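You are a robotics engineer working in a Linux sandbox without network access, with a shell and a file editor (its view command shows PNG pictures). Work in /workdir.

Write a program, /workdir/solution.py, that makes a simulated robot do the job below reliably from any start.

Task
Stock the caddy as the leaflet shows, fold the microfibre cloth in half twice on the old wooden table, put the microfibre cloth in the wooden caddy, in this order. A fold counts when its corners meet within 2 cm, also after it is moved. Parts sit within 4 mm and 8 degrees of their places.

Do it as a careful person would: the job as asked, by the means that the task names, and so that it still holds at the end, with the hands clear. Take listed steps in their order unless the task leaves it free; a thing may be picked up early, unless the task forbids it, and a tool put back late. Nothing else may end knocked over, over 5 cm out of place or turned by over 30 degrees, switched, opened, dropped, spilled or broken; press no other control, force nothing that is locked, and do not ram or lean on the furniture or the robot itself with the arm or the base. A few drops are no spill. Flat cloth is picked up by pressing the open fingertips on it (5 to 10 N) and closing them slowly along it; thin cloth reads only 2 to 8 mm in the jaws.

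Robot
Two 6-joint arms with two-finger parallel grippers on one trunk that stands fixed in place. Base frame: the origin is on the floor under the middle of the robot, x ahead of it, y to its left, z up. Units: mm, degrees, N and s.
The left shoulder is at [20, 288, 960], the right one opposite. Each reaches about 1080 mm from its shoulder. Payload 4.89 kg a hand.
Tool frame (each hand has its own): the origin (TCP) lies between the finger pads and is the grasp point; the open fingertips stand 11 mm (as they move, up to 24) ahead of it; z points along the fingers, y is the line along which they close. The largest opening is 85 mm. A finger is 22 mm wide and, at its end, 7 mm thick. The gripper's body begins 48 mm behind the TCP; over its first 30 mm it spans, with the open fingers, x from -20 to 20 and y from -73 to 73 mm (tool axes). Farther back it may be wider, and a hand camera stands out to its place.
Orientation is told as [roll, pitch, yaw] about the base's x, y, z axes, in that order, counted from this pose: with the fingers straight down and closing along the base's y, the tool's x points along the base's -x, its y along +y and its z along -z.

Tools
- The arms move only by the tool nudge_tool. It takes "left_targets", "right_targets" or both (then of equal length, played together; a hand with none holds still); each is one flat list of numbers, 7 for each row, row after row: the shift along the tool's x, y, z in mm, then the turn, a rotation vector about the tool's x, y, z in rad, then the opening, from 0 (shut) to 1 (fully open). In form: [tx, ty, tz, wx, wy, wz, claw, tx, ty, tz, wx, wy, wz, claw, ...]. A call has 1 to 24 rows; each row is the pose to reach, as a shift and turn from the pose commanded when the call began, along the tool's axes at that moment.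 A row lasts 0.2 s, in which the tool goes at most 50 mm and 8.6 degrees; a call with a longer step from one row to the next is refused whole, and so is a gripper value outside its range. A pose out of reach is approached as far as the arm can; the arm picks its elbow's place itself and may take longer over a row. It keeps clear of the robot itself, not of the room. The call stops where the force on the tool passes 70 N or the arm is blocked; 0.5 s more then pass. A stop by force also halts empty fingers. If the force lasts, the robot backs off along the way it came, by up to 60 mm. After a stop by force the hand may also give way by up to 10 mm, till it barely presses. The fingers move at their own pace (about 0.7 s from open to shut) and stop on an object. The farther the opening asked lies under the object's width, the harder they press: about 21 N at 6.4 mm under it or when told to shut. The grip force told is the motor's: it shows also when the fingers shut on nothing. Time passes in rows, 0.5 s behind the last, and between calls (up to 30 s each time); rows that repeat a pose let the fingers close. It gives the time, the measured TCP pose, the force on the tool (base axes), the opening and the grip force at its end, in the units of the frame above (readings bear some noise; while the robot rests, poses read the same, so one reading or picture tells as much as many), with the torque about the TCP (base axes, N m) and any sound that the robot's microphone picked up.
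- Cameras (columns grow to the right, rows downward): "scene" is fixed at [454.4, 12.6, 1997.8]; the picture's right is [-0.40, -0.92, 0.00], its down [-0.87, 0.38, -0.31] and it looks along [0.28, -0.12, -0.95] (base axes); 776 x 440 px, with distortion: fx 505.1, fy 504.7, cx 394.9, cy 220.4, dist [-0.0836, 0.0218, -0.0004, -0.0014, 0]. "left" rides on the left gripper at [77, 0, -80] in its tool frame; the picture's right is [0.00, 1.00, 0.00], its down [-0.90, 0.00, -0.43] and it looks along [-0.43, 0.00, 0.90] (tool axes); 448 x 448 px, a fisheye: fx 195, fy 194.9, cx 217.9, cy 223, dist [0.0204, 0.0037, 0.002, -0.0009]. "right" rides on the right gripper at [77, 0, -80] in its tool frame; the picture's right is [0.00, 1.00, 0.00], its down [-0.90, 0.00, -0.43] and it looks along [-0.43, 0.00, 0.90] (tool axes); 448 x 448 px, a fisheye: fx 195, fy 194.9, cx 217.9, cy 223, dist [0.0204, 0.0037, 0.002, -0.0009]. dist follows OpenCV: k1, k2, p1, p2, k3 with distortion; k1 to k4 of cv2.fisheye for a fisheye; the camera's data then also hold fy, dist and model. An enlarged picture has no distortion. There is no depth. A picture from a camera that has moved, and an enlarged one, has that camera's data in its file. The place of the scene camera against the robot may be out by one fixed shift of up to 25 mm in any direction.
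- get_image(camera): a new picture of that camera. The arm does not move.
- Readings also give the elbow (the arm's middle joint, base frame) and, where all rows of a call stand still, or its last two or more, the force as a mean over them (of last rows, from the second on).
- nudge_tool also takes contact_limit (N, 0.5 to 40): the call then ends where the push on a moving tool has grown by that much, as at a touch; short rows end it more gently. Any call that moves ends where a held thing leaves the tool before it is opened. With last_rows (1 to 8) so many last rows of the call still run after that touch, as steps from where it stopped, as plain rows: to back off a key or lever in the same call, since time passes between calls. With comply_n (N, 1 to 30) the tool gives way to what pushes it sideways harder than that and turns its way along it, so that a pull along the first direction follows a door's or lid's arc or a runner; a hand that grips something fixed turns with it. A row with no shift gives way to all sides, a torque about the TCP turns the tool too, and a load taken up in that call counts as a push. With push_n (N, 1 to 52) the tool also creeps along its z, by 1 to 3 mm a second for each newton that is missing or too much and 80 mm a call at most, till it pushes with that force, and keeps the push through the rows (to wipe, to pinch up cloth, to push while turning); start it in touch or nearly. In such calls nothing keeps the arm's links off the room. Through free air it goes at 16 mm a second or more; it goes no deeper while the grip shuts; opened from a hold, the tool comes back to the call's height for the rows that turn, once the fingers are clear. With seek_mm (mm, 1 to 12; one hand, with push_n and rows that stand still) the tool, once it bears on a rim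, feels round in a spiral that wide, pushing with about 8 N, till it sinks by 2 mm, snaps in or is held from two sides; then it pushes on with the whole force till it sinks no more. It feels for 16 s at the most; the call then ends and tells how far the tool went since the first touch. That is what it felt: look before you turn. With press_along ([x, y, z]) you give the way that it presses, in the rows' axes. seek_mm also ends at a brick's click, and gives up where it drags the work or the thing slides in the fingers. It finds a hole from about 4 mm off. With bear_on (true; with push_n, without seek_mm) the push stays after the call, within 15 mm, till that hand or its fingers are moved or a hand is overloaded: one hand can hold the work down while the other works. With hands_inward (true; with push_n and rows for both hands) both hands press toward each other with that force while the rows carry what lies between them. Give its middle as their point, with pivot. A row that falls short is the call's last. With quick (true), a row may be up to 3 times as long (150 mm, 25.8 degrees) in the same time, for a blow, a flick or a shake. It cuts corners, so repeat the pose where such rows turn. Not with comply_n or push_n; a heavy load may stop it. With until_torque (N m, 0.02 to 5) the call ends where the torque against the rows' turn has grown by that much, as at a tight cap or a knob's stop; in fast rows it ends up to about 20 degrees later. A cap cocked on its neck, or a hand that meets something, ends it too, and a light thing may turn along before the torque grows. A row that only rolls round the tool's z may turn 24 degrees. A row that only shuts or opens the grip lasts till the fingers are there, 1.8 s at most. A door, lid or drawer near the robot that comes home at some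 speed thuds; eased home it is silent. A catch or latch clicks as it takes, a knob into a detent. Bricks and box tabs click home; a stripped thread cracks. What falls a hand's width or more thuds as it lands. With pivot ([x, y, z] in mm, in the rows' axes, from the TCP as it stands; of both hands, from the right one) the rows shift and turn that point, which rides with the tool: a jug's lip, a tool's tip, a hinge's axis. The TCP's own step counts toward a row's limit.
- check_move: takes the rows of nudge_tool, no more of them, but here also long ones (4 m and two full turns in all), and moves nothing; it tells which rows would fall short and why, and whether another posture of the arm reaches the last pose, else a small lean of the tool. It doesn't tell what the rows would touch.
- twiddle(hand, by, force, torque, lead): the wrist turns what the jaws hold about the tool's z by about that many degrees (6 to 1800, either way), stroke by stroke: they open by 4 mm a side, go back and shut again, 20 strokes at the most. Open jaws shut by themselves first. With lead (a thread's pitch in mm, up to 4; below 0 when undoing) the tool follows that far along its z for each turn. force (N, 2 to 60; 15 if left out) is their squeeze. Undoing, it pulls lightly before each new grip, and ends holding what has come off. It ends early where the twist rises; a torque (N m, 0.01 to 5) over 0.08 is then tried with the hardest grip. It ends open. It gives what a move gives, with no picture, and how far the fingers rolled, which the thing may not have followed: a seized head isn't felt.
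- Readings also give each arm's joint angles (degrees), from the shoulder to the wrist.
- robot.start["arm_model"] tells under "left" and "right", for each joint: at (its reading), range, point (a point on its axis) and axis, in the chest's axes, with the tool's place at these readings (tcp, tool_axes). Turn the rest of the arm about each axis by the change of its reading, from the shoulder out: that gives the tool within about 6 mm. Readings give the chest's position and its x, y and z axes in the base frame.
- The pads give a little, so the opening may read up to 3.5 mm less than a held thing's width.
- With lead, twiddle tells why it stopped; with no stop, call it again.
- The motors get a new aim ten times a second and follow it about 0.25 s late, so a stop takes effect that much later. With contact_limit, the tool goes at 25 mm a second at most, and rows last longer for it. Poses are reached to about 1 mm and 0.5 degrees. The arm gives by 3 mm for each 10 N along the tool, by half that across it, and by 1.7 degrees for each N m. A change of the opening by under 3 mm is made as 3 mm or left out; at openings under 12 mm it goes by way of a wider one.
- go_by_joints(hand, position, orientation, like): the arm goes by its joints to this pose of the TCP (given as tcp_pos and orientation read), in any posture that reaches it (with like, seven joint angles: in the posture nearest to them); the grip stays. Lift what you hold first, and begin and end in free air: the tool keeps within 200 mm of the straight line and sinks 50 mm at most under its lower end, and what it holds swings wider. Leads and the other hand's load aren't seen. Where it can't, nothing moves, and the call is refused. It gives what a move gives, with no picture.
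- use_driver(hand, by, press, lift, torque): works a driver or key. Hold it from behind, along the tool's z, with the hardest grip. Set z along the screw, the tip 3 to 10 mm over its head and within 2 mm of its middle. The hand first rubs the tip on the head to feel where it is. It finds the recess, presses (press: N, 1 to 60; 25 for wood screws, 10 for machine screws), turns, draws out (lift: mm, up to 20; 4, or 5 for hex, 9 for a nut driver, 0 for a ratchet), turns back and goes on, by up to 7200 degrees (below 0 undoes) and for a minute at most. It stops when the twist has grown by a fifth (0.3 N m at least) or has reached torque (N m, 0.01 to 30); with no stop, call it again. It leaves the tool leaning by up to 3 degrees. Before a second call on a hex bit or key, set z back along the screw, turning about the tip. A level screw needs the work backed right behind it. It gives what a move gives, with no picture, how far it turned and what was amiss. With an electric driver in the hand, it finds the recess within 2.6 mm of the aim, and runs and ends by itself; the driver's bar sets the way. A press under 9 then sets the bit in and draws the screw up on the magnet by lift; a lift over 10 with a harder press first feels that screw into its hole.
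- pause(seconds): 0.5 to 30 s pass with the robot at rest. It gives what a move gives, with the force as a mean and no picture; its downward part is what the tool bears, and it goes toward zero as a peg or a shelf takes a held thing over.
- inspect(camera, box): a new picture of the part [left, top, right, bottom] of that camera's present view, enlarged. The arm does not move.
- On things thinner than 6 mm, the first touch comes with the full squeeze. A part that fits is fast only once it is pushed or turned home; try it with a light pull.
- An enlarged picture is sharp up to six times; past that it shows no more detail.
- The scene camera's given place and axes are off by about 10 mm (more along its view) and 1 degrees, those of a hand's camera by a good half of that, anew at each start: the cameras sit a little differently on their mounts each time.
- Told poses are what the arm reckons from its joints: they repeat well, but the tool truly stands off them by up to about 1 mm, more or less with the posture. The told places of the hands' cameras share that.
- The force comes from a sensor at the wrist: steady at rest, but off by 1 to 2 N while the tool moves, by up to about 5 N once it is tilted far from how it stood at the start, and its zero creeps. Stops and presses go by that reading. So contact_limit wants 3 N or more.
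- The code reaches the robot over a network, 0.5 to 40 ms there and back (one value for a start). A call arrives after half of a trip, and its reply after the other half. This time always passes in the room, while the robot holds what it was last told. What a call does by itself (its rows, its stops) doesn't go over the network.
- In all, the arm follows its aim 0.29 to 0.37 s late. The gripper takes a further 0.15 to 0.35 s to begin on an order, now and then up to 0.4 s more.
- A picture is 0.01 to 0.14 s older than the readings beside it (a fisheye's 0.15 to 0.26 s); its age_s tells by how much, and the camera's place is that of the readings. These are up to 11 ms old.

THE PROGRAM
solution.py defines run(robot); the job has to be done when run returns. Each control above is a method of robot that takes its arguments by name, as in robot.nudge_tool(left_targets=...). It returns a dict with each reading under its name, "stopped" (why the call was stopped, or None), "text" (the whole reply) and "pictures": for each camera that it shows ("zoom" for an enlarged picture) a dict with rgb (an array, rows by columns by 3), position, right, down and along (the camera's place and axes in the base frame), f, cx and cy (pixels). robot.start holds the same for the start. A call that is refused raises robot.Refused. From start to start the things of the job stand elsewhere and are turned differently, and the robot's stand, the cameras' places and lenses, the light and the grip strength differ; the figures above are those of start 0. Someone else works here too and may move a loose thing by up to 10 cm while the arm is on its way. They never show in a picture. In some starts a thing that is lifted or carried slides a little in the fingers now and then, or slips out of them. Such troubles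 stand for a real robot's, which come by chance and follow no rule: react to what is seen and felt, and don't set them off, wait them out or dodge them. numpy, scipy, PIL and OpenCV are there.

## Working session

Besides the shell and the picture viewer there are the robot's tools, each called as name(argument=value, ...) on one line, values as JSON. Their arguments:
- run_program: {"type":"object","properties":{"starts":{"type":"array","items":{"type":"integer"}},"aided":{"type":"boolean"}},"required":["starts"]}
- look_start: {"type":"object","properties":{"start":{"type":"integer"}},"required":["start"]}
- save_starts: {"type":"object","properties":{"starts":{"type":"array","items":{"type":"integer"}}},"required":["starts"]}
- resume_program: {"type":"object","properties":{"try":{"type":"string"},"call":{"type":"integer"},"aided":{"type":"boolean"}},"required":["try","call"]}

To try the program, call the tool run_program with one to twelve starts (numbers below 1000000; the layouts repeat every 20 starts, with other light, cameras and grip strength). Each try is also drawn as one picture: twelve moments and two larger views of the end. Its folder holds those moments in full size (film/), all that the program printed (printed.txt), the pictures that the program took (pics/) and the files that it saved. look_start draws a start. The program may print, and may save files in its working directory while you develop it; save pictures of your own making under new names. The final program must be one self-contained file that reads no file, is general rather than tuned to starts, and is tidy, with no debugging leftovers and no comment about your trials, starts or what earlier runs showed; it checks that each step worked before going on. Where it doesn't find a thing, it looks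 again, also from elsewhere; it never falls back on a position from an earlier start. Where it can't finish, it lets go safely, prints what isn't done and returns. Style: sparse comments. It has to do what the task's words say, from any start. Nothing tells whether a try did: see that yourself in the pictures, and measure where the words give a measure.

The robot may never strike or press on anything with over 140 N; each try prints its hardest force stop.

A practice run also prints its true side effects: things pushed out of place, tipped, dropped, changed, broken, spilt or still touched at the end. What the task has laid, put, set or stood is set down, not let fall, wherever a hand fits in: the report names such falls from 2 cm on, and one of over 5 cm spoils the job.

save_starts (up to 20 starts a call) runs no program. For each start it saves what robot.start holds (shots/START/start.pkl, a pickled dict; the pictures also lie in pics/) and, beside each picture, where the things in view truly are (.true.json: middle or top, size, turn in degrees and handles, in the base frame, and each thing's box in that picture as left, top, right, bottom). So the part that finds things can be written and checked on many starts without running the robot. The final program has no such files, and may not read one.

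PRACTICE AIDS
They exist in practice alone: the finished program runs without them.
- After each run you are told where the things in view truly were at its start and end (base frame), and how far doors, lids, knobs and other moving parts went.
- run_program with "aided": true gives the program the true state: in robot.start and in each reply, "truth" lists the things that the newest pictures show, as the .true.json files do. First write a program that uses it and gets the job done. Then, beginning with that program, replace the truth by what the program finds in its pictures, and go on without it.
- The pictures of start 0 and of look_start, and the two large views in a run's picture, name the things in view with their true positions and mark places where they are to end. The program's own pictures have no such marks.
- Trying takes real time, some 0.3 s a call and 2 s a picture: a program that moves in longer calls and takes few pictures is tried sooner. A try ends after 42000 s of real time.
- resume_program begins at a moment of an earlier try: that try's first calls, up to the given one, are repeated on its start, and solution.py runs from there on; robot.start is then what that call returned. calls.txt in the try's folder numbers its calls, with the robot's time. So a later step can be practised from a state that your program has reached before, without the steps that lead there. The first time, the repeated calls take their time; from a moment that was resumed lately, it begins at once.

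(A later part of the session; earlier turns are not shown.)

```bash
cd /workdir && cat dev/fold.py
```

```text
# Where each hand pinches, from the middle of the ridge that the two raise, and its turn.
IN_LINE = {'left': ([125, 0, 0], 0), 'right': ([-125, 0, 0], 0)}
ABREAST = {'left': ([0, 60, 0], -90), 'right': ([0, -60, 0], 90)}
OFF_CORNER = {'left': ([0, 62, 0], -90), 'right': ([0, -50, 0], 90)}
# The cloth as it lies flat, folded once and folded twice, and how it is pinched then.
Stage = namedtuple('Stage', 'size thickness grips opening tilt push sinking_rows')
OPEN = Stage((318, 318), 6, IN_LINE, 0.5, 0, 7, 3)
STRIP = Stage((322, 158), 12, ABREAST, 0.6, 0, 7, 3)
PACK = Stage((162, 162), 19, OFF_CORNER, 0.6, 12, 9, 5)
STAGES = OPEN, STRIP, PACK


def hand_poses(grips, p, yaw, tilt=0):
    S = turn(yaw) @ turn(tilt, [0, 1, 0])
    return {h: (p + S @ offset, S @ tool(twist)) for h, (offset, twist) in grips.items()}


def ridge(cloth, stage):
    """The middle and the turn of the line to pinch. The offsets allow for the layers' sliding as they are laid.
    The twice folded cloth is taken round its spine, with the far fingers lower so that they catch the bottom layer."""
    if stage is OPEN:
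        p, yaw = cloth.middle + cloth.frame @ [0, -4.5, 0], cloth.yaw + 0.35
    elif stage is STRIP:
        p, yaw = cloth.middle + cloth.frame @ [-10, -3, 0], cloth.yaw - 0.1
    else:
        far_right, far_left = cloth.corners[2:]
        yaw = heading(far_left - far_right) - 90
        p = (far_left + far_right) / 2 + turn(yaw) @ [-22, 0, 0]
    back = turn(yaw) @ turn(stage.tilt, [0, 1, 0]) @ UP
    return at(p, TABLE + stage.thickness + 1) + tips(85 * stage.opening) * back, yaw


class Folder:
    """Folds the cloth and lays it in the caddy, with both hands. Lifted by a line across it, the cloth hangs
    in two halves, which stay together as it is drawn down to one side."""

    def __init__(self, bench):
        self.bench, self.body = bench, bench.body
        self.near = self.grips = self.seen = None

    def wall(self):
        """How far the caddy reaches to the left."""
        return self.bench.caddy.cloud()[:, 1].max()

    def find(self):
        """The cloth as it lies, seen whole from above, and its stage."""
        bench, body = self.bench, self.body
        if self.near is None:
            self.near = bench.caddy.top + [0, 300, 0]
        for dx, dy, yaw in ((0, 0, 0), (0, 0, 0), (0, 0, 30), (0, 150, 0), (60, -200, -30), (-60, -400, 0), (0, 0, 0)):
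            target, R = at(self.near, TABLE) + [dx, dy, 0], tool(yaw)
            view = body.look_with(*leaned('right', target + 415 * UP - R @ body.lens['position'], R, target))
            bench.follow_caddy(view)
            outline, plain = find_cloth(view, target, bench.things())
            if outline is not None:
                cloth = Patch(outline)
                note('cloth', plain, cloth.middle, cloth.yaw, cloth.sides, cloth.area / cloth.size.prod(), cloth=cloth)
                self.near = cloth.middle
                if plain > 0.97 and apart(cloth.middle, target) < 60:
                    stage = min(STAGES, key=lambda s: np.abs(cloth.size - s.size).max())
                    if np.abs(cloth.size - stage.size).max() > 30 or cloth.area < 0.85 * cloth.size.prod():
                        raise Failed('the cloth does not lie as it should')
                    return cloth, stage
        raise Failed('the cloth is nowhere to be seen whole')

    def in_place(self, cloth, stage):
        """Tells whether a new picture shows the cloth's outline where it was."""
        view, things = self.body.look(), [self.body.left_hand(), self.bench.caddy, *self.bench.things()]
        rim = cloth.outline[::6] * [1, 1, 0]
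        out = unit(rim - at(cloth.middle, 0))
        levels = TABLE, TABLE + stage.thickness + 6
        inner, outer = (np.array([rim + d * out + z * UP for z in levels]) for d in (-5, 7))
        seen = (view.sees(inner, things) & view.sees(outer, things)).all(0)
        agrees = (view.shows('blue', inner).max(0) > 0.5) & (view.shows('blue', outer).min(0) < 0.5)
        note('in place', seen.sum(), agrees[seen].mean())
        return agrees[seen].sum() >= 0.7 * seen.sum()

    def drag(self, cloth, stage, shift):
        """Slides the cloth by the fingertips of one hand, set near its leading edge."""
        body, rim = self.body, cloth.outline - cloth.middle
        p = at(cloth.middle + 0.7 * rim[(unit(rim) @ unit(shift)).argmax()], TABLE + stage.thickness + tips(60) + 1)
        hand = max(HANDS, key=lambda h: posture(h, p, tool())[0])
        R = tool((heading(shift) + 90) % 180 - 90)
        note('drag', hand, p, shift)
        if hand == 'left':
            body.go({'right': (body.pos('right') - [0, 300, 0],)})
        body.go({hand: (*leaned(hand, at(p, 950), R), 0.7)}, {hand: (p + 30 * UP, R)})
        body.go({hand: (p,)}, contact_limit=8)
        body.still({hand: [0.7] * 3}, push_n=5)
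        body.go({hand: (body.pos(hand) + shift,)}, step=8, push_n=5)
        body.go({hand: leaned(hand, at(body.pos(hand), 950), R)})
        body.go({'left': PARK})
        self.near = cloth.middle + shift

    def take(self, cloth, stage):
        """Pinches the cloth with both hands; returns the middle and the turn of the ridge."""
        body, (p, yaw) = self.body, ridge(cloth, stage)
        poses = hand_poses(stage.grips, p, yaw, stage.tilt)
        inward = at([self.bench.edge + 165, max(160, self.wall() + stage.size[1] / 2 + 65)] - p[:2], 0)
        for share in np.linspace(0, 1, 11):
            if all(reachable(h, q + share * inward + 40 * UP, R, 20 if share else 5) for h, (q, R) in poses.items()):
                break
        if share:
            self.drag(cloth, stage, share * inward)
            raise Retry('the cloth lay out of reach')
        for h in ('right', 'left'):
            q, R = poses[h]
            body.go({h: (*leaned(h, at(q, 980) + OUTWARD[h], R), stage.opening)})
        self.grips = stage.grips
        body.go({h: leaned(h, at(q, 900), R) for h, (q, R) in poses.items()},
                {h: (q + 30 * UP, R) for h, (q, R) in poses.items()})
        body.go(poses, hold=1, contact_limit=15)
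        if not self.in_place(cloth, stage):
            raise Retry('the cloth was moved')
        self.pinch(stage)
        return p, yaw

    def pinch(self, stage):
        """Presses the fingertips on the cloth and closes them slowly along it."""
        body, rows = self.body, [stage.opening] * stage.sinking_rows + list(np.linspace(stage.opening, 0, 12))
        for _ in range(4):
            if not body.still({h: rows + [0] * 5 for h in HANDS}, push_n=stage.push):
                break
            rows = list(np.arange(min(map(body.width, HANDS)) / 85, 0, -stage.opening / 11))
        # A fingertip that bears on the table can stall the jaws.
        if max(map(body.width, HANDS)) > 22:
            body.go({h: (body.pos(h) + 3 * UP,) for h in HANDS}, step=2, hold=5)
        note('pinch', *[(body.width(h), body.read[h + '_finger_force'], body.pos(h)[2].item()) for h in HANDS])
        self.check_hold()

    def check_hold(self):
        if not all(2 < self.body.width(h) < 26 for h in HANDS):
            raise Retry('the fingers do not hold the cloth')

    def carry(self, path, step):
        """Takes the ridge through places (x, y, z, turn)."""
        for *p, yaw in path:
            stop = {h: leaned(h, *pose) for h, pose in hand_poses(self.grips, np.array(p), yaw).items()}
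            for _ in range(3):
                stopped = self.body.go(stop, step=step)
                self.check_hold()
                if not stopped:
                    break
            self.near = np.array(p)

    def let_go(self):
        body, self.grips = self.body, None
        body.still({h: [max(claw, body.claw[h]) for claw in (0.1, 0.2, 0.3, 0.4, 0.4, 0.4)] for h in HANDS})
        body.go({h: leaned(h, at(body.pos(h), 920), body.rot(h)) for h in HANDS}, step=25)
        body.go({h: leaned(h, at(body.pos(h), 980) + OUTWARD[h], body.rot(h)) for h in HANDS})
        body.go({'left': PARK})

    def set_down(self):
        """Lays what still hangs from the hands on the table, and lets go."""
        body = self.body
        if self.grips:
            p = (body.pos('left') + body.pos('right')) / 2
            if p[2] > 810:
                x, y = self.bench.edge + 200, self.wall() + 190
                body.go(*({h: leaned(h, *pose) for h, pose in hand_poses(self.grips, q, 0).items()}
                          for q in (at(p, 975), np.array([x - 150, y, 975]), np.array([x, y, 810]))), step=20)
                self.near = np.array([x - 80, y, TABLE])
            self.let_go()

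    def fold_once(self, p, yaw):
        x = self.bench.edge + 211
        y = max(self.wall() + 70, min(100, p[1] + 10))
        self.carry([((p[0] + x) / 2, (p[1] + y) / 2, 930, yaw / 2), (x, y - 35, 932, 0)], 15)
        self.carry([(x, y + 10, 915, 0), (x, y + 150, 782, 0), (x, y + 160, 782, 0)], 18)
        self.near -= [0, 70, 0]

    def fold_again(self, p, yaw):
        """The hanging halves are drawn over the table's edge, which keeps them taut."""
        x, y = self.bench.edge, min(p[1], max(175, self.wall() + 160))
        self.carry([(p[0] - 20, p[1], 940, yaw), (x - 24, y, 945, 0)], 20)
        self.carry([(x - 24, y, 850, 0), (x + 31, y, 805, 0), (x + 71, y, 797, 0), (x + 178, y, 792, 0)], 16)
        self.near -= [60, 0, 0]

    def caddy_stays(self, caddy):
        hanging = Boxes(self.near, caddy.frame, [[[-120, -90, -190], [25, 90, 0]]])
        self.bench.follow_caddy(self.body.look(), [self.body.left_hand(), hanging])
        return np.linalg.norm((self.bench.caddy.pose - caddy.pose) * [1, 1, 2, 0]) < 10

    def stow(self, p, yaw):
        """The folded cloth hangs by its spine and is drawn over the caddy's near wall."""
        self.carry([(p[0] - 60, p[1], 945, yaw), (p[0] - 110, p[1] - 20, 975, yaw)], 20)
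        for _ in range(4):
            caddy = self.bench.caddy
            x = min((self.bench.edge - 24 - caddy.top[0]) / caddy.frame[0, 0], -205)
            for leg, step in (([(x, 975)], 25), ([(x, 870), (x + 50, 830)], 18), ([(-114, 822)], 18),
                              ([(-54, 802), (-12, 798)], 12)):
                self.carry([(*caddy.point(s, 0, z), caddy.pose[2] + 1.5) for s, z in leg], step)
                if not self.caddy_stays(caddy):
                    self.carry([(*at(self.near, 975), caddy.pose[2])], 20)
                    break
            else:
                self.near = caddy.point(-55, 0, FLOOR)
                return
        raise Failed('the caddy does not keep still')

    def bring_to(self, folds):
        """Works on the cloth till a picture shows that many folds; one more stands for its lying in the caddy."""
        trouble = 'the cloth did not stay as it was laid'
        for _ in range(7):
            if self.seen is None:
                self.seen = self.find()
            cloth, stage = self.seen
            inside = (self.bench.caddy.ground(0.85 * cloth.corners + 0.15 * cloth.middle) == FLOOR).all()
            if STAGES.index(stage) + (stage is PACK and inside) >= folds:
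                return
            self.seen = None
            try:
                (self.fold_once, self.fold_again, self.stow)[STAGES.index(stage)](*self.take(cloth, stage))
                self.let_go()
            except Retry as error:
                note('RETRY', error)
                trouble = error
                self.set_down()
        raise Failed(trouble)
```

```bash
cd /workdir && cat dev/head.py dev/body.py dev/bench.py dev/main.py
```

```text
"""Stock the caddy as its leaflet shows, fold the cloth in half twice and lay it in the caddy."""
from collections import namedtuple
from contextlib import suppress
from functools import partial

import cv2
import numpy as np
from scipy.ndimage import gaussian_filter1d, maximum_filter
from scipy.optimize import least_squares
from scipy.sparse import coo_matrix
from scipy.sparse.csgraph import dijkstra
from scipy.spatial.distance import cdist
from scipy.spatial.transform import Rotation as Rot

HANDS = ('left', 'right')
BASES = {'left': np.array([60.0, 420.0, 960.0]), 'right': np.array([60.0, -420.0, 960.0])}
OUTWARD = {'left': np.array([0.0, 130.0, 0.0]), 'right': np.array([0.0, -130.0, 0.0])}
UP = np.array([0.0, 0.0, 1.0])
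TABLE = 750.0
RIM, FLOOR = TABLE + 30, TABLE + 6
LIFT = 20.0
ABOVE_ALL = TABLE + 140

# In the leaflet's order. hole: x, y, radius in the caddy's frame (x toward the holes).
# parts: stacked cylinders (from, to, radius, colour). hold: height and width where it is gripped.
Kind = namedtuple('Kind', 'name hole hold parts')
KINDS = [
    Kind('screw jar', (120, -58, 28), (44, 56),
         ((1.5, 27.5, 27, 'orange'), (27.5, 49, 27.2, 'any'), (49, 52, 26, 'orange'), (52, 59, 28, 'orange'),
          (59, 61, 26.5, 'orange'))),
    Kind('grease tub', (122, 58, 24), (40, 48),
         ((1.5, 44, 23, 'green'), (44, 50, 24, 'green'), (50, 52, 22.5, 'green'))),
    Kind('cleaner can', (76, 0, 20), (76, 38),
         ((1.5, 87, 19, 'blue'), (87, 90, 17, 'blue'), (90, 109, 18, 'white'), (109, 112, 15.6, 'white'))),
    Kind('oil bottle', (69, -76, 16), (52, 30),
         ((1.5, 68, 15, 'yellow'), (68, 79.5, 7.7, 'red'), (79.5, 90, 3.6, 'red'), (90, 102, 1.8, 'red'))),
    Kind('torch', (138, 1, 14), (99, 31),
         ((1.5, 94, 13, 'black'), (94, 116, 15.5, 'black'), (116, 117.5, 13, 'white'))),
    Kind('brush', (69, 76, 12), (51, 22),
         ((1.5, 61, 11, 'red'), (61, 75.5, 10.3, 'any'), (75.5, 87, 10.5, 'grey'), (87, 96, 11.5, 'grey'),
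          (96, 107, 8.7, 'grey'))),
]
# Hue rises from the first figure to the second and falls from the third to the fourth; then saturation's rise.
HUES = {'red': (-20, -8, 12, 17, (0.3, 0.5)), 'orange': (8, 13, 23, 28, (0.2, 0.45)),
        'yellow': (34, 39, 54, 64, (0.52, 0.66)), 'green': (70, 100, 165, 185, (0.08, 0.2)),
        'blue': (192, 206, 235, 255, (0.14, 0.3))}


class Failed(Exception):
    """The job can't go on."""


class Retry(Exception):
    """This attempt at a step came to nothing."""


def unit(v):
    v = np.asarray(v, float)
    return v / np.maximum(np.linalg.norm(v, axis=-1, keepdims=True), 1e-9)


def at(p, z):
    return np.array([p[0], p[1], z], float)


def apart(P, q):
    """Level distance."""
    return np.linalg.norm(np.asarray(P)[..., :2] - np.asarray(q)[..., :2], axis=-1)


def turn(deg, axis=UP):
    return Rot.from_rotvec(unit(axis) * np.radians(deg)).as_matrix()


def tool(yaw=0.0, pitch=0.0, roll=0.0):
    return Rot.from_euler('xyz', [roll, pitch, yaw], degrees=True).as_matrix() @ np.diag([-1.0, 1.0, -1.0])


def rotvec(R):
    return Rot.from_matrix(R).as_rotvec()


def heading(v):
    return float(np.degrees(np.arctan2(v[1], v[0])))


def ramp(x, a, b):
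    return np.clip((x - a) / (b - a), 0, 1)


def grid(*axes):
    return np.stack(np.meshgrid(*axes, indexing='ij'), -1).astype(float)


def ring(n):
    a = np.linspace(0, 2 * np.pi, n, endpoint=False)
    return np.c_[np.cos(a), np.sin(a), np.zeros(n)]


PARK = (420, 520, 1080), tool(), 1


class Body:
    """The two arms and the right hand's camera."""

    def __init__(self, robot):
        self.robot = robot
        self.read = dict(robot.start)
        self.claw = {h: min(1.0, self.width(h) / 85) for h in HANDS}
        self.fix = np.zeros(6)
        pic, p, R = robot.start['pictures']['right'], self.pos('right'), self.rot('right')
        self.lens = dict(pic, **{k: R.T @ pic[k] for k in ('right', 'down', 'along')},
                         position=R.T @ (pic['position'] - p))

    def pos(self, h):
        return np.array(self.read[h + '_tcp_pos'], float)

    def rot(self, h):
        roll, pitch, yaw = self.read[h + '_orientation']
        return tool(yaw, pitch, roll)

    def width(self, h):
        return self.read[h + '_gripper_width']

    def nudge(self, **args):
        """Returns why the call ended early, or None."""
        reply = self.robot.nudge_tool(**args)
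        self.read.update(reply)
        return reply['stopped'] or next((key for key in reply if 'out of reach' in key), None)

    def play(self, paths, **options):
        """paths: for each hand a list of (position, rotation, opening)."""
        bases = {h: (self.pos(h), self.rot(h)) for h in paths}
        for i in range(0, len(next(iter(paths.values()))), 24):
            args = {}
            for h, path in paths.items():
                (p0, R0), rows = bases[h], path[i:i + 24]
                args[h + '_targets'] = [float(v) for p, R, claw in rows
                                        for v in (*(p - p0) @ R0, *rotvec(R0.T @ R), np.clip(claw, 0, 1))]
                bases[h], self.claw[h] = rows[-1][:2], rows[-1][2]
            stopped = self.nudge(**args, **options)
            if stopped:
                return stopped
        return None

    def go(self, *stops, step=42.0, hold=0, **options):
        """Each stop gives (position, rotation, opening) for the hands that move; what is None or left out stays."""
        paths = {h: [(self.pos(h), self.rot(h), self.claw[h])] for h in stops[0]}
        for stop in stops:
            ways, count = {}, 1
            for h, path in paths.items():
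                p, R, claw = (old if new is None else new for old, new in zip(path[-1], (*stop[h], None, None)))
                pose, length, angle = way(h, *path[-1][:2], p, R)
                ways[h] = pose, claw
                count = max(count, int(np.ceil(max(length / step, angle / 7.8))))
            for h, (pose, claw) in ways.items():
                paths[h] += [(*pose(t), claw) for t in np.arange(1, count + 1) / count]
        return self.play({h: path[1:] + path[-1:] * hold for h, path in paths.items()}, **options)

    def still(self, claws, **options):
        for h, rows in claws.items():
            self.claw[h] = rows[-1]
        return self.nudge(**{h + '_targets': [float(v) for claw in rows for v in (0, 0, 0, 0, 0, 0, claw)]
                             for h, rows in claws.items()}, **options)

    def view_from(self, p, R, width):
        """What the right hand's camera would cover with the hand at this pose."""
        pic = dict(self.lens, **{k: R @ self.lens[k] for k in ('right', 'down', 'along')},
                   position=p + R @ self.lens['position'])
        return View(pic, self.fix, (p, R, width))

    def left_hand(self):
        return Boxes(self.pos('left'), self.rot('left'), hand_boxes(self.width('left')))

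    def look(self, points=None):
        """A picture from the right hand, enlarged round the points where the lens allows."""
        hand = self.pos('right'), self.rot('right'), self.width('right')
        if points is not None:
            view = self.view_from(*hand)
            uv = view.project(points)
            middle, half = (uv.min(0) + uv.max(0)) / 2, max(np.ptp(uv, axis=0).max() / 2 + 8, 45)
            if half < 125 and np.linalg.norm(np.abs(middle - view.c) + half) < 215:
                box = [float(v) for v in (*(middle - half), *(middle + half))]
                return View(self.robot.inspect(camera='right', box=box)['pictures']['zoom'], self.fix, hand)
        return View(self.robot.get_image(camera='right')['pictures']['right'], self.fix, hand)

    def look_from(self, eye, R):
        p = np.array(eye, float) - R @ self.lens['position']
        while not reachable('right', p, R, 15) and p[0] > 450:
            p -= 15 * unit(at(p - BASES['right'], 0))
        return self.look_with(p, R)

    def look_with(self, p, R):
        """A picture with the open hand at a pose; where the straight way falls short, it goes nearer the arm's base."""
        for _ in range(2):
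            if not self.go({'right': (p, R, 1)}, hold=2) or np.linalg.norm(p - self.pos('right')) < 30:
                break
            here = self.pos('right')
            self.go({'right': (here - 120 * unit(at(here - BASES['right'], 0)),)}, {'right': (None, R)})
        else:
            self.go({'right': (p, R, 1)}, hold=2)
        return self.look()


class Bench:
    """What stands where on the table, kept up to date from the pictures."""

    def __init__(self, body):
        self.body = body
        self.loose, self.filled = {}, []
        self.caddy = self.leaflet = self.edge = None

    def things(self, but=None):
        return [t for t in [*self.loose.values(), *map(self.caddy.seated, self.filled)] if t.kind is not but]

    def obstacles(self, but=None):
        return np.vstack([self.leaflet] + [t.cloud() for t in self.things(but)])

    def places(self):
        return {None: self.caddy.top, **{t.kind: t.middle for t in self.things()}}

    def changed(self, places):
        return any(kind not in places or np.linalg.norm(p - places[kind]) > 7 for kind, p in self.places().items())

    def survey(self):
        """Finds the caddy, learns from it how the camera truly sits, and then finds the rest."""
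        body = self.body
        body.go({'left': PARK})
        for eye in ((690, -250, 1170), (640, -90, 1170), (760, -300, 1150), (600, -200, 1120)):
            body.fix = np.zeros(6)
            views = [body.look_from(eye, tool())]
            pose, rating = find_caddy(views[0], eye, 300, loose=True)
            if rating < 0.4:
                continue
            for dx, dy, z, yaw, pitch in ((60, -170, 1050, 0, 0), (40, -80, 1070, 80, 0), (-10, -40, 1040, 140, -15),
                                          (40, 60, 1040, -80, 0), (-90, 100, 1110, 10, -25)):
                views.append(body.look_from((pose[0] + dx, pose[1] + dy, z), tool(yaw, pitch)))
            poses = [find_caddy(view, pose, 30, height=pose[3], loose=True)[0] for view in views]
            body.fix, pose, agree = calibrate(views, poses)
            self.caddy = Caddy(pose)
            foot, yaw, seen = find_leaflet([views[0], views[-1]], at(pose, TABLE))
            self.leaflet = leaflet_cloud(foot, yaw)
            self.edge, sharp = find_edge(views, self.caddy)
            note('survey', body.fix / MOUNT, pose, agree, seen, sharp)
            if agree > 0.7 and abs(pose[3] - RIM) < 4 and seen > 0.25 and sharp > 0.35:
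                for kind in KINDS:
                    self.locate(views, kind, at(pose, 0) + [60, -120, 0], 380, 0.2)
                return
        raise Failed('the caddy, the leaflet and the table could not be made out')

    def locate(self, views, kind, near, span, least, stood=True):
        """Looks for an item within span of a point, in any posture, and notes where it is."""
        others, seat = [self.caddy, *self.things(kind)], self.caddy.seated(kind)
        steps = np.arange(-span, span + 1, 5)
        spots = grid(near[0] + steps, near[1] + steps, [0]).reshape(-1, 3)
        spots = spots[spots[:, 0] > self.edge]
        spots[:, 2] = self.caddy.ground(spots)
        marks = spots[:, None] + grid([-12, 0, 12], [-12, 0, 12], [12, 35]).reshape(-1, 3)
        hint = np.mean([(view.shows(kind.parts[0][3], marks) * view.inside(view.project(marks))).max(1)
                        for view in views], 0)
        spots = spots[(hint > 0.3) | (apart(spots, near) < 20)]
        guesses = [(spots[apart(spots, seat.foot) > 7], UP), (seat.foot[None], UP)]
        thing, rating = best_thing(views, kind, guesses, others)
        if rating < (least if stood else 0.65):
            guesses = fallen(kind, spots[np.round(spots[:, :2].sum(1) / 5) % 2 == 0], self.caddy.ground)
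            other, better = best_thing(views, kind, guesses, others, keep=40)
            note('fallen', better)
            if better > max(rating + 0.05, 0.3):
                thing, rating = other, better
        note('locate', kind.name, len(views), span, rating, thing=thing)
        if rating < least:
            return False
        self.forget(kind)
        if thing.stands and apart(thing.foot, seat.foot) < 7:
            self.filled.append(kind)
        else:
            self.loose[kind] = thing
        return True

    def forget(self, kind):
        self.loose.pop(kind, None)
        self.filled = [other for other in self.filled if other is not kind]

    def follow_caddy(self, view, held=()):
        """Finds the caddy anew, in case it was moved; tells whether the picture shows it."""
        things = [*self.loose.values(), *held]
        pose, rating = fit_caddy(view, self.caddy.pose, self.filled, [*self.things(), *held])
        least = 0.6
        if rating < 0.8:
            other = find_caddy(view, pose, 130, self.filled, things, pose[3])[0]
            other, better = fit_caddy(view, other, self.filled, things + [*map(Caddy(other).seated, self.filled)])
            if better > max(rating + 0.12, 0.66):
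                pose, rating = other, better
            elif apart(other, pose) < 2 and apart(pose, self.caddy.pose) < 2:
                least = 0.45
        note('caddy', rating, caddy=pose)
        if rating > least:
            self.caddy = Caddy(pose)
        return rating > least

    def follow_things(self, view, but=None, held=()):
        """Looks for the loose items near the hand that are no longer where they were."""
        for kind, thing in list(self.loose.items()):
            others = [self.caddy, *self.things(kind), *held]
            spine = thing.foot + np.outer([0.1, 0.5, 0.9], thing.axis) * thing.length
            if kind is not but and np.linalg.norm(thing.middle - view.eye) < 380 and view.sees(spine, others).all():
                match = colour_match([view], kind, thing.foot[None], thing.axis, others)[0]
                if match * edge_match(view, thing, others) < 0.2:
                    self.locate([view], kind, thing.middle, 130, 0.42)


def run(robot):
    bench = Bench(Body(robot))
    stocker, folder = Stocker(bench), Folder(bench)
    steps = [('finding the things', bench.survey),
             *((f'putting the {kind.name} in its hole', partial(stocker.stock, kind)) for kind in KINDS),
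             ('checking the stocked caddy', stocker.check),
             ('the first fold', partial(folder.bring_to, 1)),
             ('the second fold', partial(folder.bring_to, 2)),
             ('putting the cloth in the caddy', partial(folder.bring_to, 3))]
    for i, (name, step) in enumerate(steps):
        try:
            step()
        except Exception as error:
            print(f'Stopped at {name}: {error}. Not done:', ', '.join(name for name, _ in steps[i:]))
            with suppress(robot.Refused):
                folder.set_down()
                stocker.set_down()
            return
    print('Done: the caddy is stocked, and the cloth lies in it, folded twice.')
```

```bash
cd /workdir && cat dev/stock.py
```

```text
NOISE = np.array([[0.8], [0.012]])


def in_hand(kind, pitch, depth):
    """An item in the tool's frame, gripped at an angle to its axis with the fingertips that far past it."""
    R = tool(0, pitch)
    p = kind.hold[0] * UP - (tips(kind.hold[1]) - depth) * R[:, 2]
    return Thing(kind, -p @ R, UP @ R)


def best_pose(held, thing, gap, points, dislike, least=2.5):
    """The hand's best pose for having the held item where the thing is: score, position and rotation."""
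    best = -100.0, None, None
    shut, lowest = held.kind.hold[1], thing.cloud()[:, 2].min()
    for angle in np.arange(0, 360, 7.5):
        R = thing.frame @ turn(angle) @ held.frame.T
        p = thing.foot - R @ held.foot
        if R[2, 2] > -0.46 or abs(R[2, 1]) > 0.3:
            continue
        if not all(reachable('right', q, R) for q in (p, at(p, ABOVE_ALL + max(underhang(R, shut), p[2] - lowest)))):
            continue
        room, cost = 16.0, dislike(p, R) + 15 * abs(R[2, 1])
        for lift, width in ((0, shut + gap), (0, shut), (25, shut + gap), (55, shut + gap), (90, shut + gap)):
            if room - cost > best[0]:
                room = min(room, clearance(p + lift * UP, R, width, points))
        if room > least and room - cost > best[0]:
            best = room - cost, p, R
    return best


class Stocker:
    """Puts the items in their holes with the right hand."""

    def __init__(self, bench):
        self.bench, self.body = bench, bench.body
        self.held = self.bias = None
        self.failed = []

    def pose(self):
        return self.body.pos('right'), self.body.rot('right')

    def carried(self):
        return [self.held.moved(*self.pose())] if self.held else []

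    def move(self, *stops, **options):
        """Moves through the stops and tells whether it got there; a lost item ends the attempt."""
        stopped = self.body.go(*({'right': stop} for stop in stops), **options)
        lost = 'left the tool' in (stopped or '')
        if self.held and (lost or self.body.width('right') < 0.4 * self.held.kind.hold[1]):
            self.held = None
            raise Retry('it slipped from the fingers')
        return not stopped

    def travel(self, p, R, claw=None):
        """Goes toward the place above a pose; with an item, low and slowly, and a part of a long way at a time."""
        bench, start = self.bench, self.pose()
        shape = hand_cloud(max(self.body.width('right'), 85 * (claw or 0)))
        points, ground = bench.obstacles(), lambda P: np.full(P.shape[:-1], ABOVE_ALL - LIFT)
        if self.held:
            shape = np.vstack([shape, self.held.cloud()])
            points, ground = np.vstack([points, bench.caddy.cloud()]), bench.caddy.ground
        for margin in (8, 4, 0) if self.held else (24, 12, 8, 4, 0):
            stops = route(start, (p, R), shape, points, ground, margin, bench.edge + 40)
            if stops:
                break
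        else:
            raise Retry('no clear way')
        note('travel', margin, len(stops), np.array([s[0] for s in stops[::6] + stops[-1:]]).round().astype(int).tolist())
        if self.held:
            self.move(*self.first_leg(stops), hold=2, contact_limit=5)
        elif margin < 24:
            self.move(*[(*stop, claw) for stop in stops], step=12, hold=2)
        else:
            self.move(*[(*stop, claw) for stop in stops], hold=2)

    def first_leg(self, stops):
        """The stops up to the next look. An item that has slid down must be seen before it meets higher ground."""
        ground = [self.bench.caddy.ground(self.held.moved(*stop).cloud()).max() for stop in stops]
        steps = [i for i in range(4, min(len(stops), 24)) if ground[i] > ground[i - 1]]
        return stops[:min(steps, default=18 if len(stops) > 24 else 24)]

    def goals(self, kind):
        """Where an item may be put: in its hole, else stood or laid in the compartment to be gripped anew."""
        caddy = self.bench.caddy
        back = -caddy.frame[:, 0]
        lying = caddy.point(-55, 0, FLOOR + kind.hold[1] / 2) - back * kind.parts[-1][1] / 2
        return [caddy.seated(kind), Thing(kind, caddy.point(-65, 0, FLOOR)), Thing(kind, lying, back)]

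    def plan_placing(self, held, goal, now):
        bench, kind = self.bench, held.kind
        rim = at(goal.foot, RIM) + kind.hole[2] * ring(12)

        def dislike(p, R):
            seen = self.body.view_from(p + (RIM + 7 - FLOOR) * UP, R, kind.hold[1]).sees(rim, bench.things(kind))
            return 8 * (1 - seen.mean()) + 0.02 * way('right', p, now, p, R)[2]

        return best_pose(held, goal, 8, np.vstack([bench.obstacles(kind), bench.caddy.cloud()]), dislike,
                         -1 if self.held else 2.5)

    def plan_grip(self, thing):
        """The best grip of an item: how it will lie in the hand, the hand's pose, its opening and the goal it suits."""
        kind, now = thing.kind, self.pose()[1]
        points = np.vstack([self.bench.obstacles(kind), self.bench.caddy.cloud()])

        def dislike(p, R):
            again = sum(np.linalg.norm(rotvec(R.T @ other)) < 0.6 for other in self.failed)
            return 8 * again + 0.02 * way('right', p, now, p, R)[2]

        if thing.stands:
            grips = [(pitch, 10, max(0.35 * pitch, -0.2 * pitch)) for pitch in (0, -12, 12, -24, 24, -34, 34)]
        else:
            grips = [(side * pitch, depth, -0.6 * depth) for side in (-1, 1) for depth in (10, 5, 1)
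                     for pitch in (30, 38, 45, 52, 60, 75, 90, 105, 120, 135, 150)]
        best = -np.inf, None
        for gap, least in ((16, 2.5), (8, 0.5)):
            for pitch, depth, cost in grips:
                held = in_hand(kind, pitch, depth)
                score, p, R = best_pose(held, thing, gap, points, dislike, least)
                for i, goal in enumerate(self.goals(kind)):
                    further = np.linalg.norm(goal.middle - thing.middle) > 25 or goal.axis @ thing.axis < 0.9
                    if p is not None and further and score - cost - 25 * i + 16 > best[0]:
                        placing, q, _ = self.plan_placing(held, goal, R)
                        if q is not None and score - cost - 25 * i + placing > best[0]:
                            best = score - cost - 25 * i + placing, (held, p, R, (kind.hold[1] + gap) / 85, i)
            note('plan', gap, best[0], best[1] and (best[1][4], round(np.degrees(np.arccos(min(1, -best[1][2][2, 2]))))))
            if best[1]:
                return best[1]
        raise Retry('no grip within reach')

    def search(self, kind, near):
        """Looks for an item from more and more places."""
        bench, views = self.bench, []
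        bench.forget(kind)
        x, y = np.clip(near[:2], [540, -420], [800, 100])
        for eye, yaw in (((x - 50, y, 1090), 0), ((x, y - 110, 1090), 70), ((x, y + 110, 1090), -70),
                         ((560, -400, 1130), 0), ((820, -380, 1120), 0), ((700, 130, 1150), 0),
                         ((690, -150, 1170), 120)):
            views.append(self.body.look_from(eye, tool(yaw)))
            bench.follow_caddy(views[-1])
            if len(views) > 1 and bench.locate(views[-3:], kind, (x, y), 450, 0.34, False):
                return bench.follow_things(views[-1], kind)
        raise Retry('it is nowhere to be seen')

    def sight(self, kind):
        """Looks at an item from close by; tells whether all is where it was thought to be."""
        bench, view = self.bench, self.body.look()
        thing, places = bench.loose[kind], bench.places()
        bench.follow_caddy(view)
        seen = any(bench.locate([view], kind, thing.middle, span, least, thing.stands)
                   for span, least in ((15, 0.22), (130, 0.33)))
        if not seen or kind in bench.filled:
            raise Retry('it is not where it was')
        bench.follow_things(view, kind)
        return not bench.changed(places)

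    def approach(self, kind):
        """Brings the open hand just over an item; returns the pose to grip it in and the goal that this is good for."""
        bench = self.bench
        for _ in range(5):
            held, p, R, claw, goal = self.plan_grip(bench.loose[kind])
            self.travel(p, R, claw)
            over = bench.loose[kind].cloud()[:, 2].max() + 8 + tips(85 * claw)
            if self.sight(kind) and self.move((at(p, over),), contact_limit=4) and self.sight(kind):
                p = p + at(bench.loose[kind].middle - held.moved(p, R).middle, 0)
                self.move((at(p, over),), hold=1)
                return p, goal
            self.rise()
        raise Retry('it does not keep still')

    def pick(self, kind):
        """Grips an item; returns which goal it is to go to."""
        bench, body = self.bench, self.body
        p, goal = self.approach(kind)
        if not self.move((p,), contact_limit=4) and body.pos('right')[2] > p[2] + 4:
            raise Retry('the fingers met something')
        body.still({'right': [0] * 4})
        note('grip', body.width('right'), body.read['right_finger_force'], body.read['right_contact_force'])
        if abs(body.width('right') - kind.hold[1] + 2) > 6:
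            raise Retry('the grip missed')
        thing = bench.loose.pop(kind)
        p, R = self.pose()
        seen = thing.moved(-p @ R, R.T)
        self.held, self.bias = Thing(kind, seen.foot * [1, 0, 1], seen.axis * [1, 0, 1]), np.zeros((2, 3))
        if thing.stands:
            change, rating = self.look_at_held()
            note('reference', rating, change[0], np.degrees(change[1]))
            if rating > 0.35 and np.linalg.norm(change[0]) < 6:
                self.bias = change
        if bench.caddy.ground(thing.middle) == RIM:
            self.move((p + 45 * UP,), step=10)
        return goal

    def look_at_held(self):
        """How far the held item's foot and axis seem to have moved in the fingers, and a rating."""
        held, thing = self.held, self.carried()[0]
        view = self.body.look(np.vstack([thing.cloud(), thing.foot - 55 * thing.axis]))
        before = Thing(held.kind, *[held.foot, held.axis] + self.bias)
        now, rating = held_thing(view, before, [self.bench.caddy, *self.bench.things()])
        return np.array([now.foot - before.foot, now.axis - before.axis]), rating

    def aim(self, goal):
        """Looks at the caddy and at the held item; returns the hand's pose that brings the item to its goal."""
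        bench, kind = self.bench, self.held.kind
        view = self.body.look()
        found = bench.follow_caddy(view, self.carried())
        bench.follow_things(view, held=self.carried())
        foot = self.carried()[0].foot
        if foot[2] > RIM + 12 or bench.caddy.ground(foot) < RIM:
            change, rating = self.look_at_held()
            slid, swung = (change - np.clip(change, -NOISE, NOISE)) * [1, 0, 1] * (rating > 0.35)
            self.held = Thing(kind, self.held.foot + slid, self.held.axis + swung)
            note('held', rating, change[0], np.degrees(change[1]), thing=self.carried()[0])
        return found, *self.plan_placing(self.held, self.goals(kind)[goal], self.pose()[1])[1:]

    def place(self, goal):
        """Brings the held item to its goal and lets go of it there."""
        bench, body, kind = self.bench, self.body, self.held.kind
        found, (_, p, R) = False, self.plan_placing(self.held, self.goals(kind)[goal], self.pose()[1])
        for _ in range(18):
            here = self.pose()[0]
            if p is None and goal == 2:
                raise Retry('there is no room for the hand')
            if p is None:
                goal += 1
            elif max(way('right', *self.pose(), at(p, here[2]), R)[1:]) > 9:
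                self.travel(p, R)
            elif not found:
                self.move((at(here, min(here[2] + 30, p[2] + 130)),), step=10, hold=2)
            elif self.lower(p, R, goal == 0):
                break
            found, p, R = self.aim(goal)
        else:
            raise Retry('it would not go in')
        thing, self.held = self.carried()[0], None
        self.set_down()
        if goal == 0 and thing.foot[2] < FLOOR + 5:
            bench.filled.append(kind)
        else:
            view = body.look()
            bench.follow_caddy(view, [thing])
            bench.locate([view], kind, thing.middle, 15, 0.22, thing.stands)

    def lower(self, p, R, hole):
        """Lowers the held item till it touches; tells whether it is down."""
        body = self.body
        self.move((at(p, body.pos('right')[2]), R), hold=2)
        self.move((p - 6 * UP,), contact_limit=4)
        note('lower', body.pos('right')[2] - p[2], body.read['right_contact_force'])
        if hole and 8 < body.pos('right')[2] - p[2] < 34:
            self.move((p - 2 * UP,), step=2, contact_limit=10)
            note('again', body.pos('right') - p, body.read['right_contact_force'])
        if hole and 17 < body.pos('right')[2] - p[2] < 34:
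            body.still({'right': [0, 0]}, push_n=8, seek_mm=5, press_along=(-UP @ R).tolist())
            note('seek', body.pos('right') - p, body.read['right_contact_force'])
        if body.pos('right')[2] < p[2] + 17:
            return True
        self.move((body.pos('right') + 25 * UP,), step=10, hold=2)
        return False

    def rise(self):
        p, R = self.pose()
        self.move((at(p, max(p[2], ABOVE_ALL + underhang(R, 0))),), step=25)

    def set_down(self):
        """Lowers what the hand still holds till it bears on something, lets go and rises."""
        if self.held:
            self.held = None
            self.move((self.body.pos('right') - 200 * UP,), contact_limit=4)
        self.body.still({'right': [min(1, (self.body.width('right') + 10) / 85)] * 5})
        self.rise()

    def check(self):
        """Looks at the stocked caddy from two sides and sees to any item that isn't in its hole."""
        bench, deck = self.bench, self.bench.caddy.point(100, 0, 1060)
        views = []
        for offset, yaw, pitch in (([-130, -60, 0], 20, -20), ([-20, -130, 0], 85, -20)):
            views.append(self.body.look_from(deck + offset, tool(yaw, pitch)))
            bench.follow_caddy(views[-1])
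        for kind in KINDS:
            if not bench.locate(views, kind, bench.caddy.seated(kind).foot, 10, 0.2):
                bench.forget(kind)
            self.stock(kind)

    def stock(self, kind):
        bench, trouble, self.failed = self.bench, None, []
        near = bench.caddy.top + [0, -200, 0]
        for _ in range(8):
            try:
                if kind not in bench.loose and kind not in bench.filled:
                    self.search(kind, near)
                if kind in bench.filled:
                    return
                self.place(self.pick(kind))
            except Retry as error:
                note('RETRY', kind.name, error)
                trouble, near = error, self.body.pos('right')
                self.failed.append(self.pose()[1])
                self.set_down()
                bench.forget(kind)
        raise Failed(trouble)
```

```bash
cd /workdir && cat dev/e16.py; echo ------; cat dev/e19.py; echo -----; cat dev/spy.py; echo ----; cat dev/j40.py; echo ---; cat dev/e14.py; echo ---; cat dev/mk.sh dev/final.py
```

```text
# resumed at the picture before the stow pinch
def own(body):
    for cam in ('right','left','scene'):
        t=[t for t in body.robot.r.get_image(camera=cam)['truth'] if 'cloth' in t['name']]
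        if t: return np.array(t[0]['own_corners'])[[2,3,0,1]]
def rel(c): return ' '.join('%d,%d,%d'%tuple(q) for q in (c-c[3])[:3])
def side(body,tag,box=(150,175,300,325)):
    TAG[0]=tag; body.robot.inspect(camera='right',box=[float(v) for v in box]); TAG[0]=''
def tipz(body,h):
    w,R=body.width(h),body.rot(h); z=(body.pos(h)+tips(w)*R[:,2])[2]-TABLE; d=abs(R[2,1])*w/2
    return '%.1f/%.1f'%(z+d,z-d)
def trace(body,tag,pic=True):
    if pic: side(body,tag)
    c=own(body); line=f"{tag:8s} L4 {c[3]} | {rel(c)} | w {[round(body.width(h),1) for h in HANDS]} z {[round(body.pos(h)[2],1).item() for h in HANDS]} tips {[tipz(body,h) for h in HANDS]} F {[round(body.read[h+'_contact_force'][2],1) for h in HANDS]}"
    say(line); print(line)
def setup(robot):
    r=robot.pause(seconds=0.5); im=robot.get_image(camera='right')
    robot=Spy(robot); robot.start=dict(r,pictures=im['pictures']); robot.last=r
    T={(t['name'],'top' in t):t for cam in ('scene','left','right') for t in robot.r.get_image(camera=cam)['truth']}
    bench=Bench(Body(robot)); c=T['wooden caddy',False]
    bench.caddy=Caddy([*c['centre'][:2],c['yaw']+90,RIM]); bench.edge=T['old wooden table',True]['top'][0]-401
    f=Folder(bench); f.grips=ABREAST; f.caddy_stays=lambda caddy:True
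    body=bench.body
    _,q,yaw=min(ORIG,key=lambda o:np.linalg.norm(body.pos('right')-o[0]))
    p=at(q,790)+turn(yaw)@[0,60,0]; back=turn(yaw)@turn(12,[0,1,0])@UP
    return f,body,at(p-tips(51)*back+turn(yaw)@[22,0,0],TABLE),yaw
ORIG=[([626.67,178.16,1086.46],[622.58,125.94],2.08),([664.55,166.71,1087.81],[664.49,122.],.6),([698.52,152.84,1090.27],[717.91,123.2],.27),
      ([628.32,179.31,1086.52],[625.04,123.7],1.27),([700.21,151.78,1089.59],[721.06,121.3],.08)]
def approach(f,poses,op):
    body=f.body
    body.go({h:(*leaned(h,at(q,980)+OUTWARD[h]*.6,R),op) for h,(q,R) in poses.items()},
            {h:leaned(h,at(q,880),R) for h,(q,R) in poses.items()},{h:(q+30*UP,R) for h,(q,R) in poses.items()},step=48)
    body.go(poses,hold=1,contact_limit=15); trace(body,'placed',False)
def traced_stow(f,p,yaw,pics=True):
    body=f.body; caddy=f.bench.caddy
    f.carry([(p[0]-60,p[1],945,yaw),(p[0]-110,p[1]-20,975,yaw)],20); trace(body,'lifted',pics)
    x=min((f.bench.edge-24-caddy.top[0])/caddy.frame[0,0],-205)
    for leg,step in (([(x,975)],25),([(x,870),(x+50,830)],18),([(-114,822)],18),([(-54,802),(-12,798)],12)):
        f.carry([(*caddy.point(s,0,z),caddy.pose[2]+1.5) for s,z in leg],step); trace(body,'at %d'%leg[-1][0],pics)
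    body.still({h:[max(claw,body.claw[h]) for claw in (0.1,0.2,0.3,0.4,0.4,0.4)] for h in HANDS}); trace(body,'opened',pics)
    body.go({h:leaned(h,at(body.pos(h),920),body.rot(h)) for h in HANDS},step=25); trace(body,'end',False)
def run(robot):
    try:
        f,body,p,yaw=setup(robot)
        p,yaw=variant(f,body,p,yaw); trace(body,'post')
        f.carry([(p[0]-60,p[1],945,yaw)],20); trace(body,'lifted')
    except Exception: print(traceback.format_exc()[-600:])
    dump()
------
def run(robot):
    try:
        f,body,_,_=setup(robot); f.grips=OFF_CORNER; body.claw={h:0 for h in HANDS}
        a,b=body.pos('left'),body.pos('right'); p=b+(a-b)*50/112; yaw=heading(a-b)-90
        trace(body,'pinched'); traced_stow(f,p,yaw)
    except Exception: print(traceback.format_exc()[-600:])
    dump()
-----

# ---- development only ----
import pickle, time, traceback
np.set_printoptions(precision=1, suppress=True, linewidth=200)
LOG=[]; TT={}; TAG=['']; OUT=[]; CLOCK=[0]; NCALL=[0]
def say(*a):
    OUT.append(f'{NCALL[0]:3d} {CLOCK[0]:5.0f} '+' '.join(f'{x:.2f}' if isinstance(x,(float,np.floating)) else str(x) for x in a))
def true_of(kind):
    return ([t for (n,top),t in TT.items() if not top and n.endswith(kind.name)]+[None])[0]
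def corners():
    t=TT.get(('microfibre cloth',False))
    if not t: return ''
    c=np.array(t['own_corners']); c=c[np.argsort(c[:,2])]; D=np.linalg.norm((c[:,None]-c[None])[...,:2],axis=2)
    return ' '.join('%d,%d,%d'%tuple(q) for q in c)+' max%d'%D.max()
def note(*a,thing=None,caddy=None,cloth=None):
    a=list(a)
    if cloth is not None: a+=['\n        seen',' '.join('%d,%d'%tuple(q[:2].round()) for q in cloth.corners),'\n        true',corners()]
    if thing is not None:
        t=true_of(thing.kind); a+=[thing.middle,'tilt',round(float(np.degrees(np.arccos(np.clip(thing.axis[2],-1,1)))),1)]
        if t: a+=['err',thing.middle-t['centre'],t['tilt']]
    if caddy is not None:
        t=TT.get(('wooden caddy',False)); a+=[caddy]
        if t: a+=['err',caddy[:3]-[*t['centre'][:2],t['yaw']+90]]
    if LOG: LOG[-1].setdefault('notes',[]).append(list(map(str,a[:3]))); LOG[-1]['tag']=LOG[-1]['tag'] or ' '.join(map(str,a[:2]))
    say(*a)
class Spy:
    def __init__(s, robot):
        s.r=robot; s.start=robot.start; s.Refused=robot.Refused; s.last=dict(robot.start); s.note(robot.start)
    def note(s, r):
        CLOCK[0]=r.get('clock',CLOCK[0])
        for t in r.get('truth') or []:
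            k=t['name'],'top' in t; old=TT.get(k); TT[k]=t
            if old and 'cloth' not in t['name'] and 'centre' in t and old['centre'][2]<812 and t['centre'][2]<812 and np.linalg.norm(np.subtract(old['centre'],t['centre']))>4: say('   TRUTH moved',t['name'],old['centre'],t['centre'],t.get('tilt'))
        if 'clock' in r and 'right_tcp_pos' in r: s.last=r
        if r.get('stopped') and 'as much as was asked' not in r['stopped']: say('   STOP', r['stopped'][:110], r.get('right_tcp_pos'))
        for k in r:
            if 'heard' in k or 'reach' in k: say('   ', k, r[k])
    def __getattr__(s, name):
        def call(**kw):
            r=getattr(s.r,name)(**kw); NCALL[0]+=1; s.note(r)
            if name in('get_image','inspect'):
                L=s.last; o=L['right_orientation']
                LOG.append(dict(tag=TAG[0],t=L['clock'],n=NCALL[0],pic=next(iter(r['pictures'].values())),p=np.array(L['right_tcp_pos']),R=tool(o[2],o[1],o[0]),w=L['right_gripper_width'],truth=r.get('truth'),left=(L['left_tcp_pos'],L['left_orientation'])))
            return r
        return call
def dump(**kw):
    TT.update(kw); pickle.dump((LOG,TT),open('log.pkl','wb')); open('notes.txt','w').write('\n'.join(OUT)+'\n')
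----
import numpy as np
exec(open('/workdir/dev/j28.py').read().split("\nR={")[0])
R={360:([730,-178,-90],[[849,-237,786],[854,-121,782],[806,-179,812],[799,-255,807],[867,-178,815],[799,-103,809]],[[586,-251,767],[598,-249,776],[599,-243,759],[595,-248,764]]),
361:([698,-45,-90],[[818,-103,786],[820,13,782],[774,-45,812],[766,-121,807],[835,-45,815],[767,32,809]],[[567,-120,768],[578,-124,777],[562,-111,759],[575,-114,764]]),
362:([631,-246,-91],[[749,-306,786],[755,-191,782],[708,-248,812],[698,-323,807],[769,-248,815],[701,-170,809]],[[489,-316,767],[499,-321,778],[501,-314,759],[498,-308,764]]),
363:([667,-184,-93],[[784,-247,786],[791,-133,782],[743,-188,812],[732,-264,807],[804,-190,815],[739,-112,809]],[[523,-255,769],[534,-255,777],[532,-258,759],[530,-255,764]]),
364:([690,-135,-87],[[813,-187,786],[809,-71,782],[765,-131,812],[762,-208,807],[829,-128,815],[755,-57,809]],[[557,-215,769],[568,-214,777],[563,-211,759],[562,-214,764]]),
365:([679,-143,-90],[[800,-200,786],[801,-84,782],[755,-142,812],[748,-219,807],[816,-141,815],[748,-66,809]],[[545,-216,768],[554,-221,776],[541,-211,759],[553,-211,764]]),
366:([726,-178,-90],[[846,-236,786],[848,-120,782],[803,-178,812],[796,-254,807],[864,-177,815],[794,-102,809]],[[586,-252,768],[598,-251,777],[596,-244,759],[594,-246,764]]),
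367:([749,-130,-89],[[870,-187,786],[871,-70,782],[826,-128,812],[821,-205,807],[887,-126,815],[816,-53,809]],[[606,-208,769],[618,-210,777],[608,-205,759],[615,-205,765]]),
368:([688,-42,-90],[[807,-100,786],[809,16,782],[763,-43,812],[755,-118,807],[824,-42,815],[757,34,809]],[[547,-113,767],[557,-115,776],[563,-120,759],[554,-113,763]]),
369:([632,-157,-90],[[751,-214,786],[754,-98,782],[708,-156,812],[700,-232,807],[770,-155,815],[701,-81,809]],[[489,-226,768],[498,-230,776],[501,-231,759],[494,-219,763]]),
379:([762,-96,-91],[[881,-155,786],[886,-40,782],[839,-98,812],[828,-173,807],[899,-97,815],[833,-21,809]],[[616,-167,767],[627,-171,776],[630,-169,759],[626,-161,764]])}
if __name__=='__main__':
    for s,(c,i,k) in R.items(): show(s,k); seats(s,np.array(c,float),i)
---
LAY=[(730,-178),(698,-45),(631,-246),(668,-184),(690,-135),(678,-143),(722,-184),(748,-131),(687,-43),(632,-157),(647,-142),(634,-137),(648,-145),(654,-130),(731,-183),(641,-94),(661,-150),(696,-102),(766,-142),(762,-96)]
def spoil(s,mode):
    body,bench=s.body,s.bench; c=bench.caddy; kind=s.held.kind; t=s.carried()[0]
    foot={'A':c.point(-40,0,FLOOR+16),'B':at(t.foot,TABLE+16),'C':c.point(100,10,RIM+22),'D':c.point(-50,-100,RIM+8)}[mode]
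    p,R=s.pose(); q=p+foot-t.foot
    if mode!='B':
        s.move((at(p,p[2]+135),),step=15); s.move((at(q,p[2]+135),),step=15)
        if mode=='C':
            foot=max((c.point(x,y,RIM+22) for x in range(55,155,5) for y in range(-90,95,5)),key=lambda f:min([99]+[apart(o.foot,f)-o.radius for o in bench.things()])-0.2*apart(f,c.point(100,0,0)))
            q=p+foot-t.foot; s.move((at(q,p[2]+135),))
    s.move((q,),step=12,contact_limit=5)
    if mode in 'AB':
        f=s.carried()[0].foot; p,R=s.pose()
        ang=56 if kind.hold[1]>40 else 28; pts=np.vstack([bench.obstacles(),c.cloud()]); it=s.carried()[0]
        def good(S,d):
            q=f+S@(p-f); lie=Thing(kind,at(f,f[2]+5),d)
            return min(clearance(q,S@R,kind.hold[1]+12,pts),cdist(lie.cloud(),bench.obstacles()).min(),25)-50*(not reachable('right',q,S@R))-10*abs((S@R)[2,1])+3*d[1]
        S=max(((turn(ang,np.cross(UP,d)),d) for d in ring(16)),key=lambda a:good(*a))[0]
        s.move((f+S@(p-f),S@R),contact_limit=8)
    s.held=None; body.still({'right':[(kind.hold[1]+12)/85]*5}); body.go({'right':(body.pos('right')+60*UP,)}); body.robot.pause(seconds=2); body.look()
    tt=true_of(kind); say('SPOILED',mode,kind.name,tt['centre'],tt.get('tilt'))
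    raise Retry('dropped')
def run(robot):
    robot=Spy(robot); bench=Bench(Body(robot)); s=Stocker(bench); res=[]
    try:
        bench.survey(); i=int(np.argmin([apart(l,bench.caddy.top) for l in LAY]))
        cases={KINDS[i%6].name:'A',KINDS[(i+3)%6].name:'B'}
        todo=dict(cases); pick=s.pick
        def spoilt_pick(kind):
            goal=pick(kind)
            if kind.name in todo: spoil(s,todo.pop(kind.name))
            return goal
        s.pick=spoilt_pick
        for kind in KINDS:
            try: s.stock(kind); r='ok'
            except Failed as e: r=str(e); say('FAILED',e); s.set_down()
            if kind.name in cases or r!='ok': res.append(f'{kind.name} {cases.get(kind.name)} {r}')
    except Exception: say(traceback.format_exc()); print(traceback.format_exc()[-200:])
    print(res); dump(fix=bench.body.fix,pose=bench.caddy.pose)
---
#!/bin/bash
cd /workdir/dev; for f in "$@"; do cat $f.py; done > ../solution.py; cd ..; python -m pyflakes solution.py 2>/dev/null | head; python -c "import solution"
"""Builds the final solution.py: the modules without note() calls."""
import re,subprocess
src=''.join(open(f'/workdir/dev/{f}.py').read() for f in 'head geo see items scene body bench stock fold main'.split())
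src=re.sub(r'(?m)^ *note\(.*\)\n','',src)
assert 'note(' not in src and 'TUNE' not in src
open('/workdir/solution.py','w').write(src)
print(subprocess.run('cd /workdir; python -m pyflakes solution.py; python -c "import solution"; wc -l solution.py; awk "length>120{print FILENAME,FNR,length}" solution.py',shell=True,capture_output=True,text=True))
```

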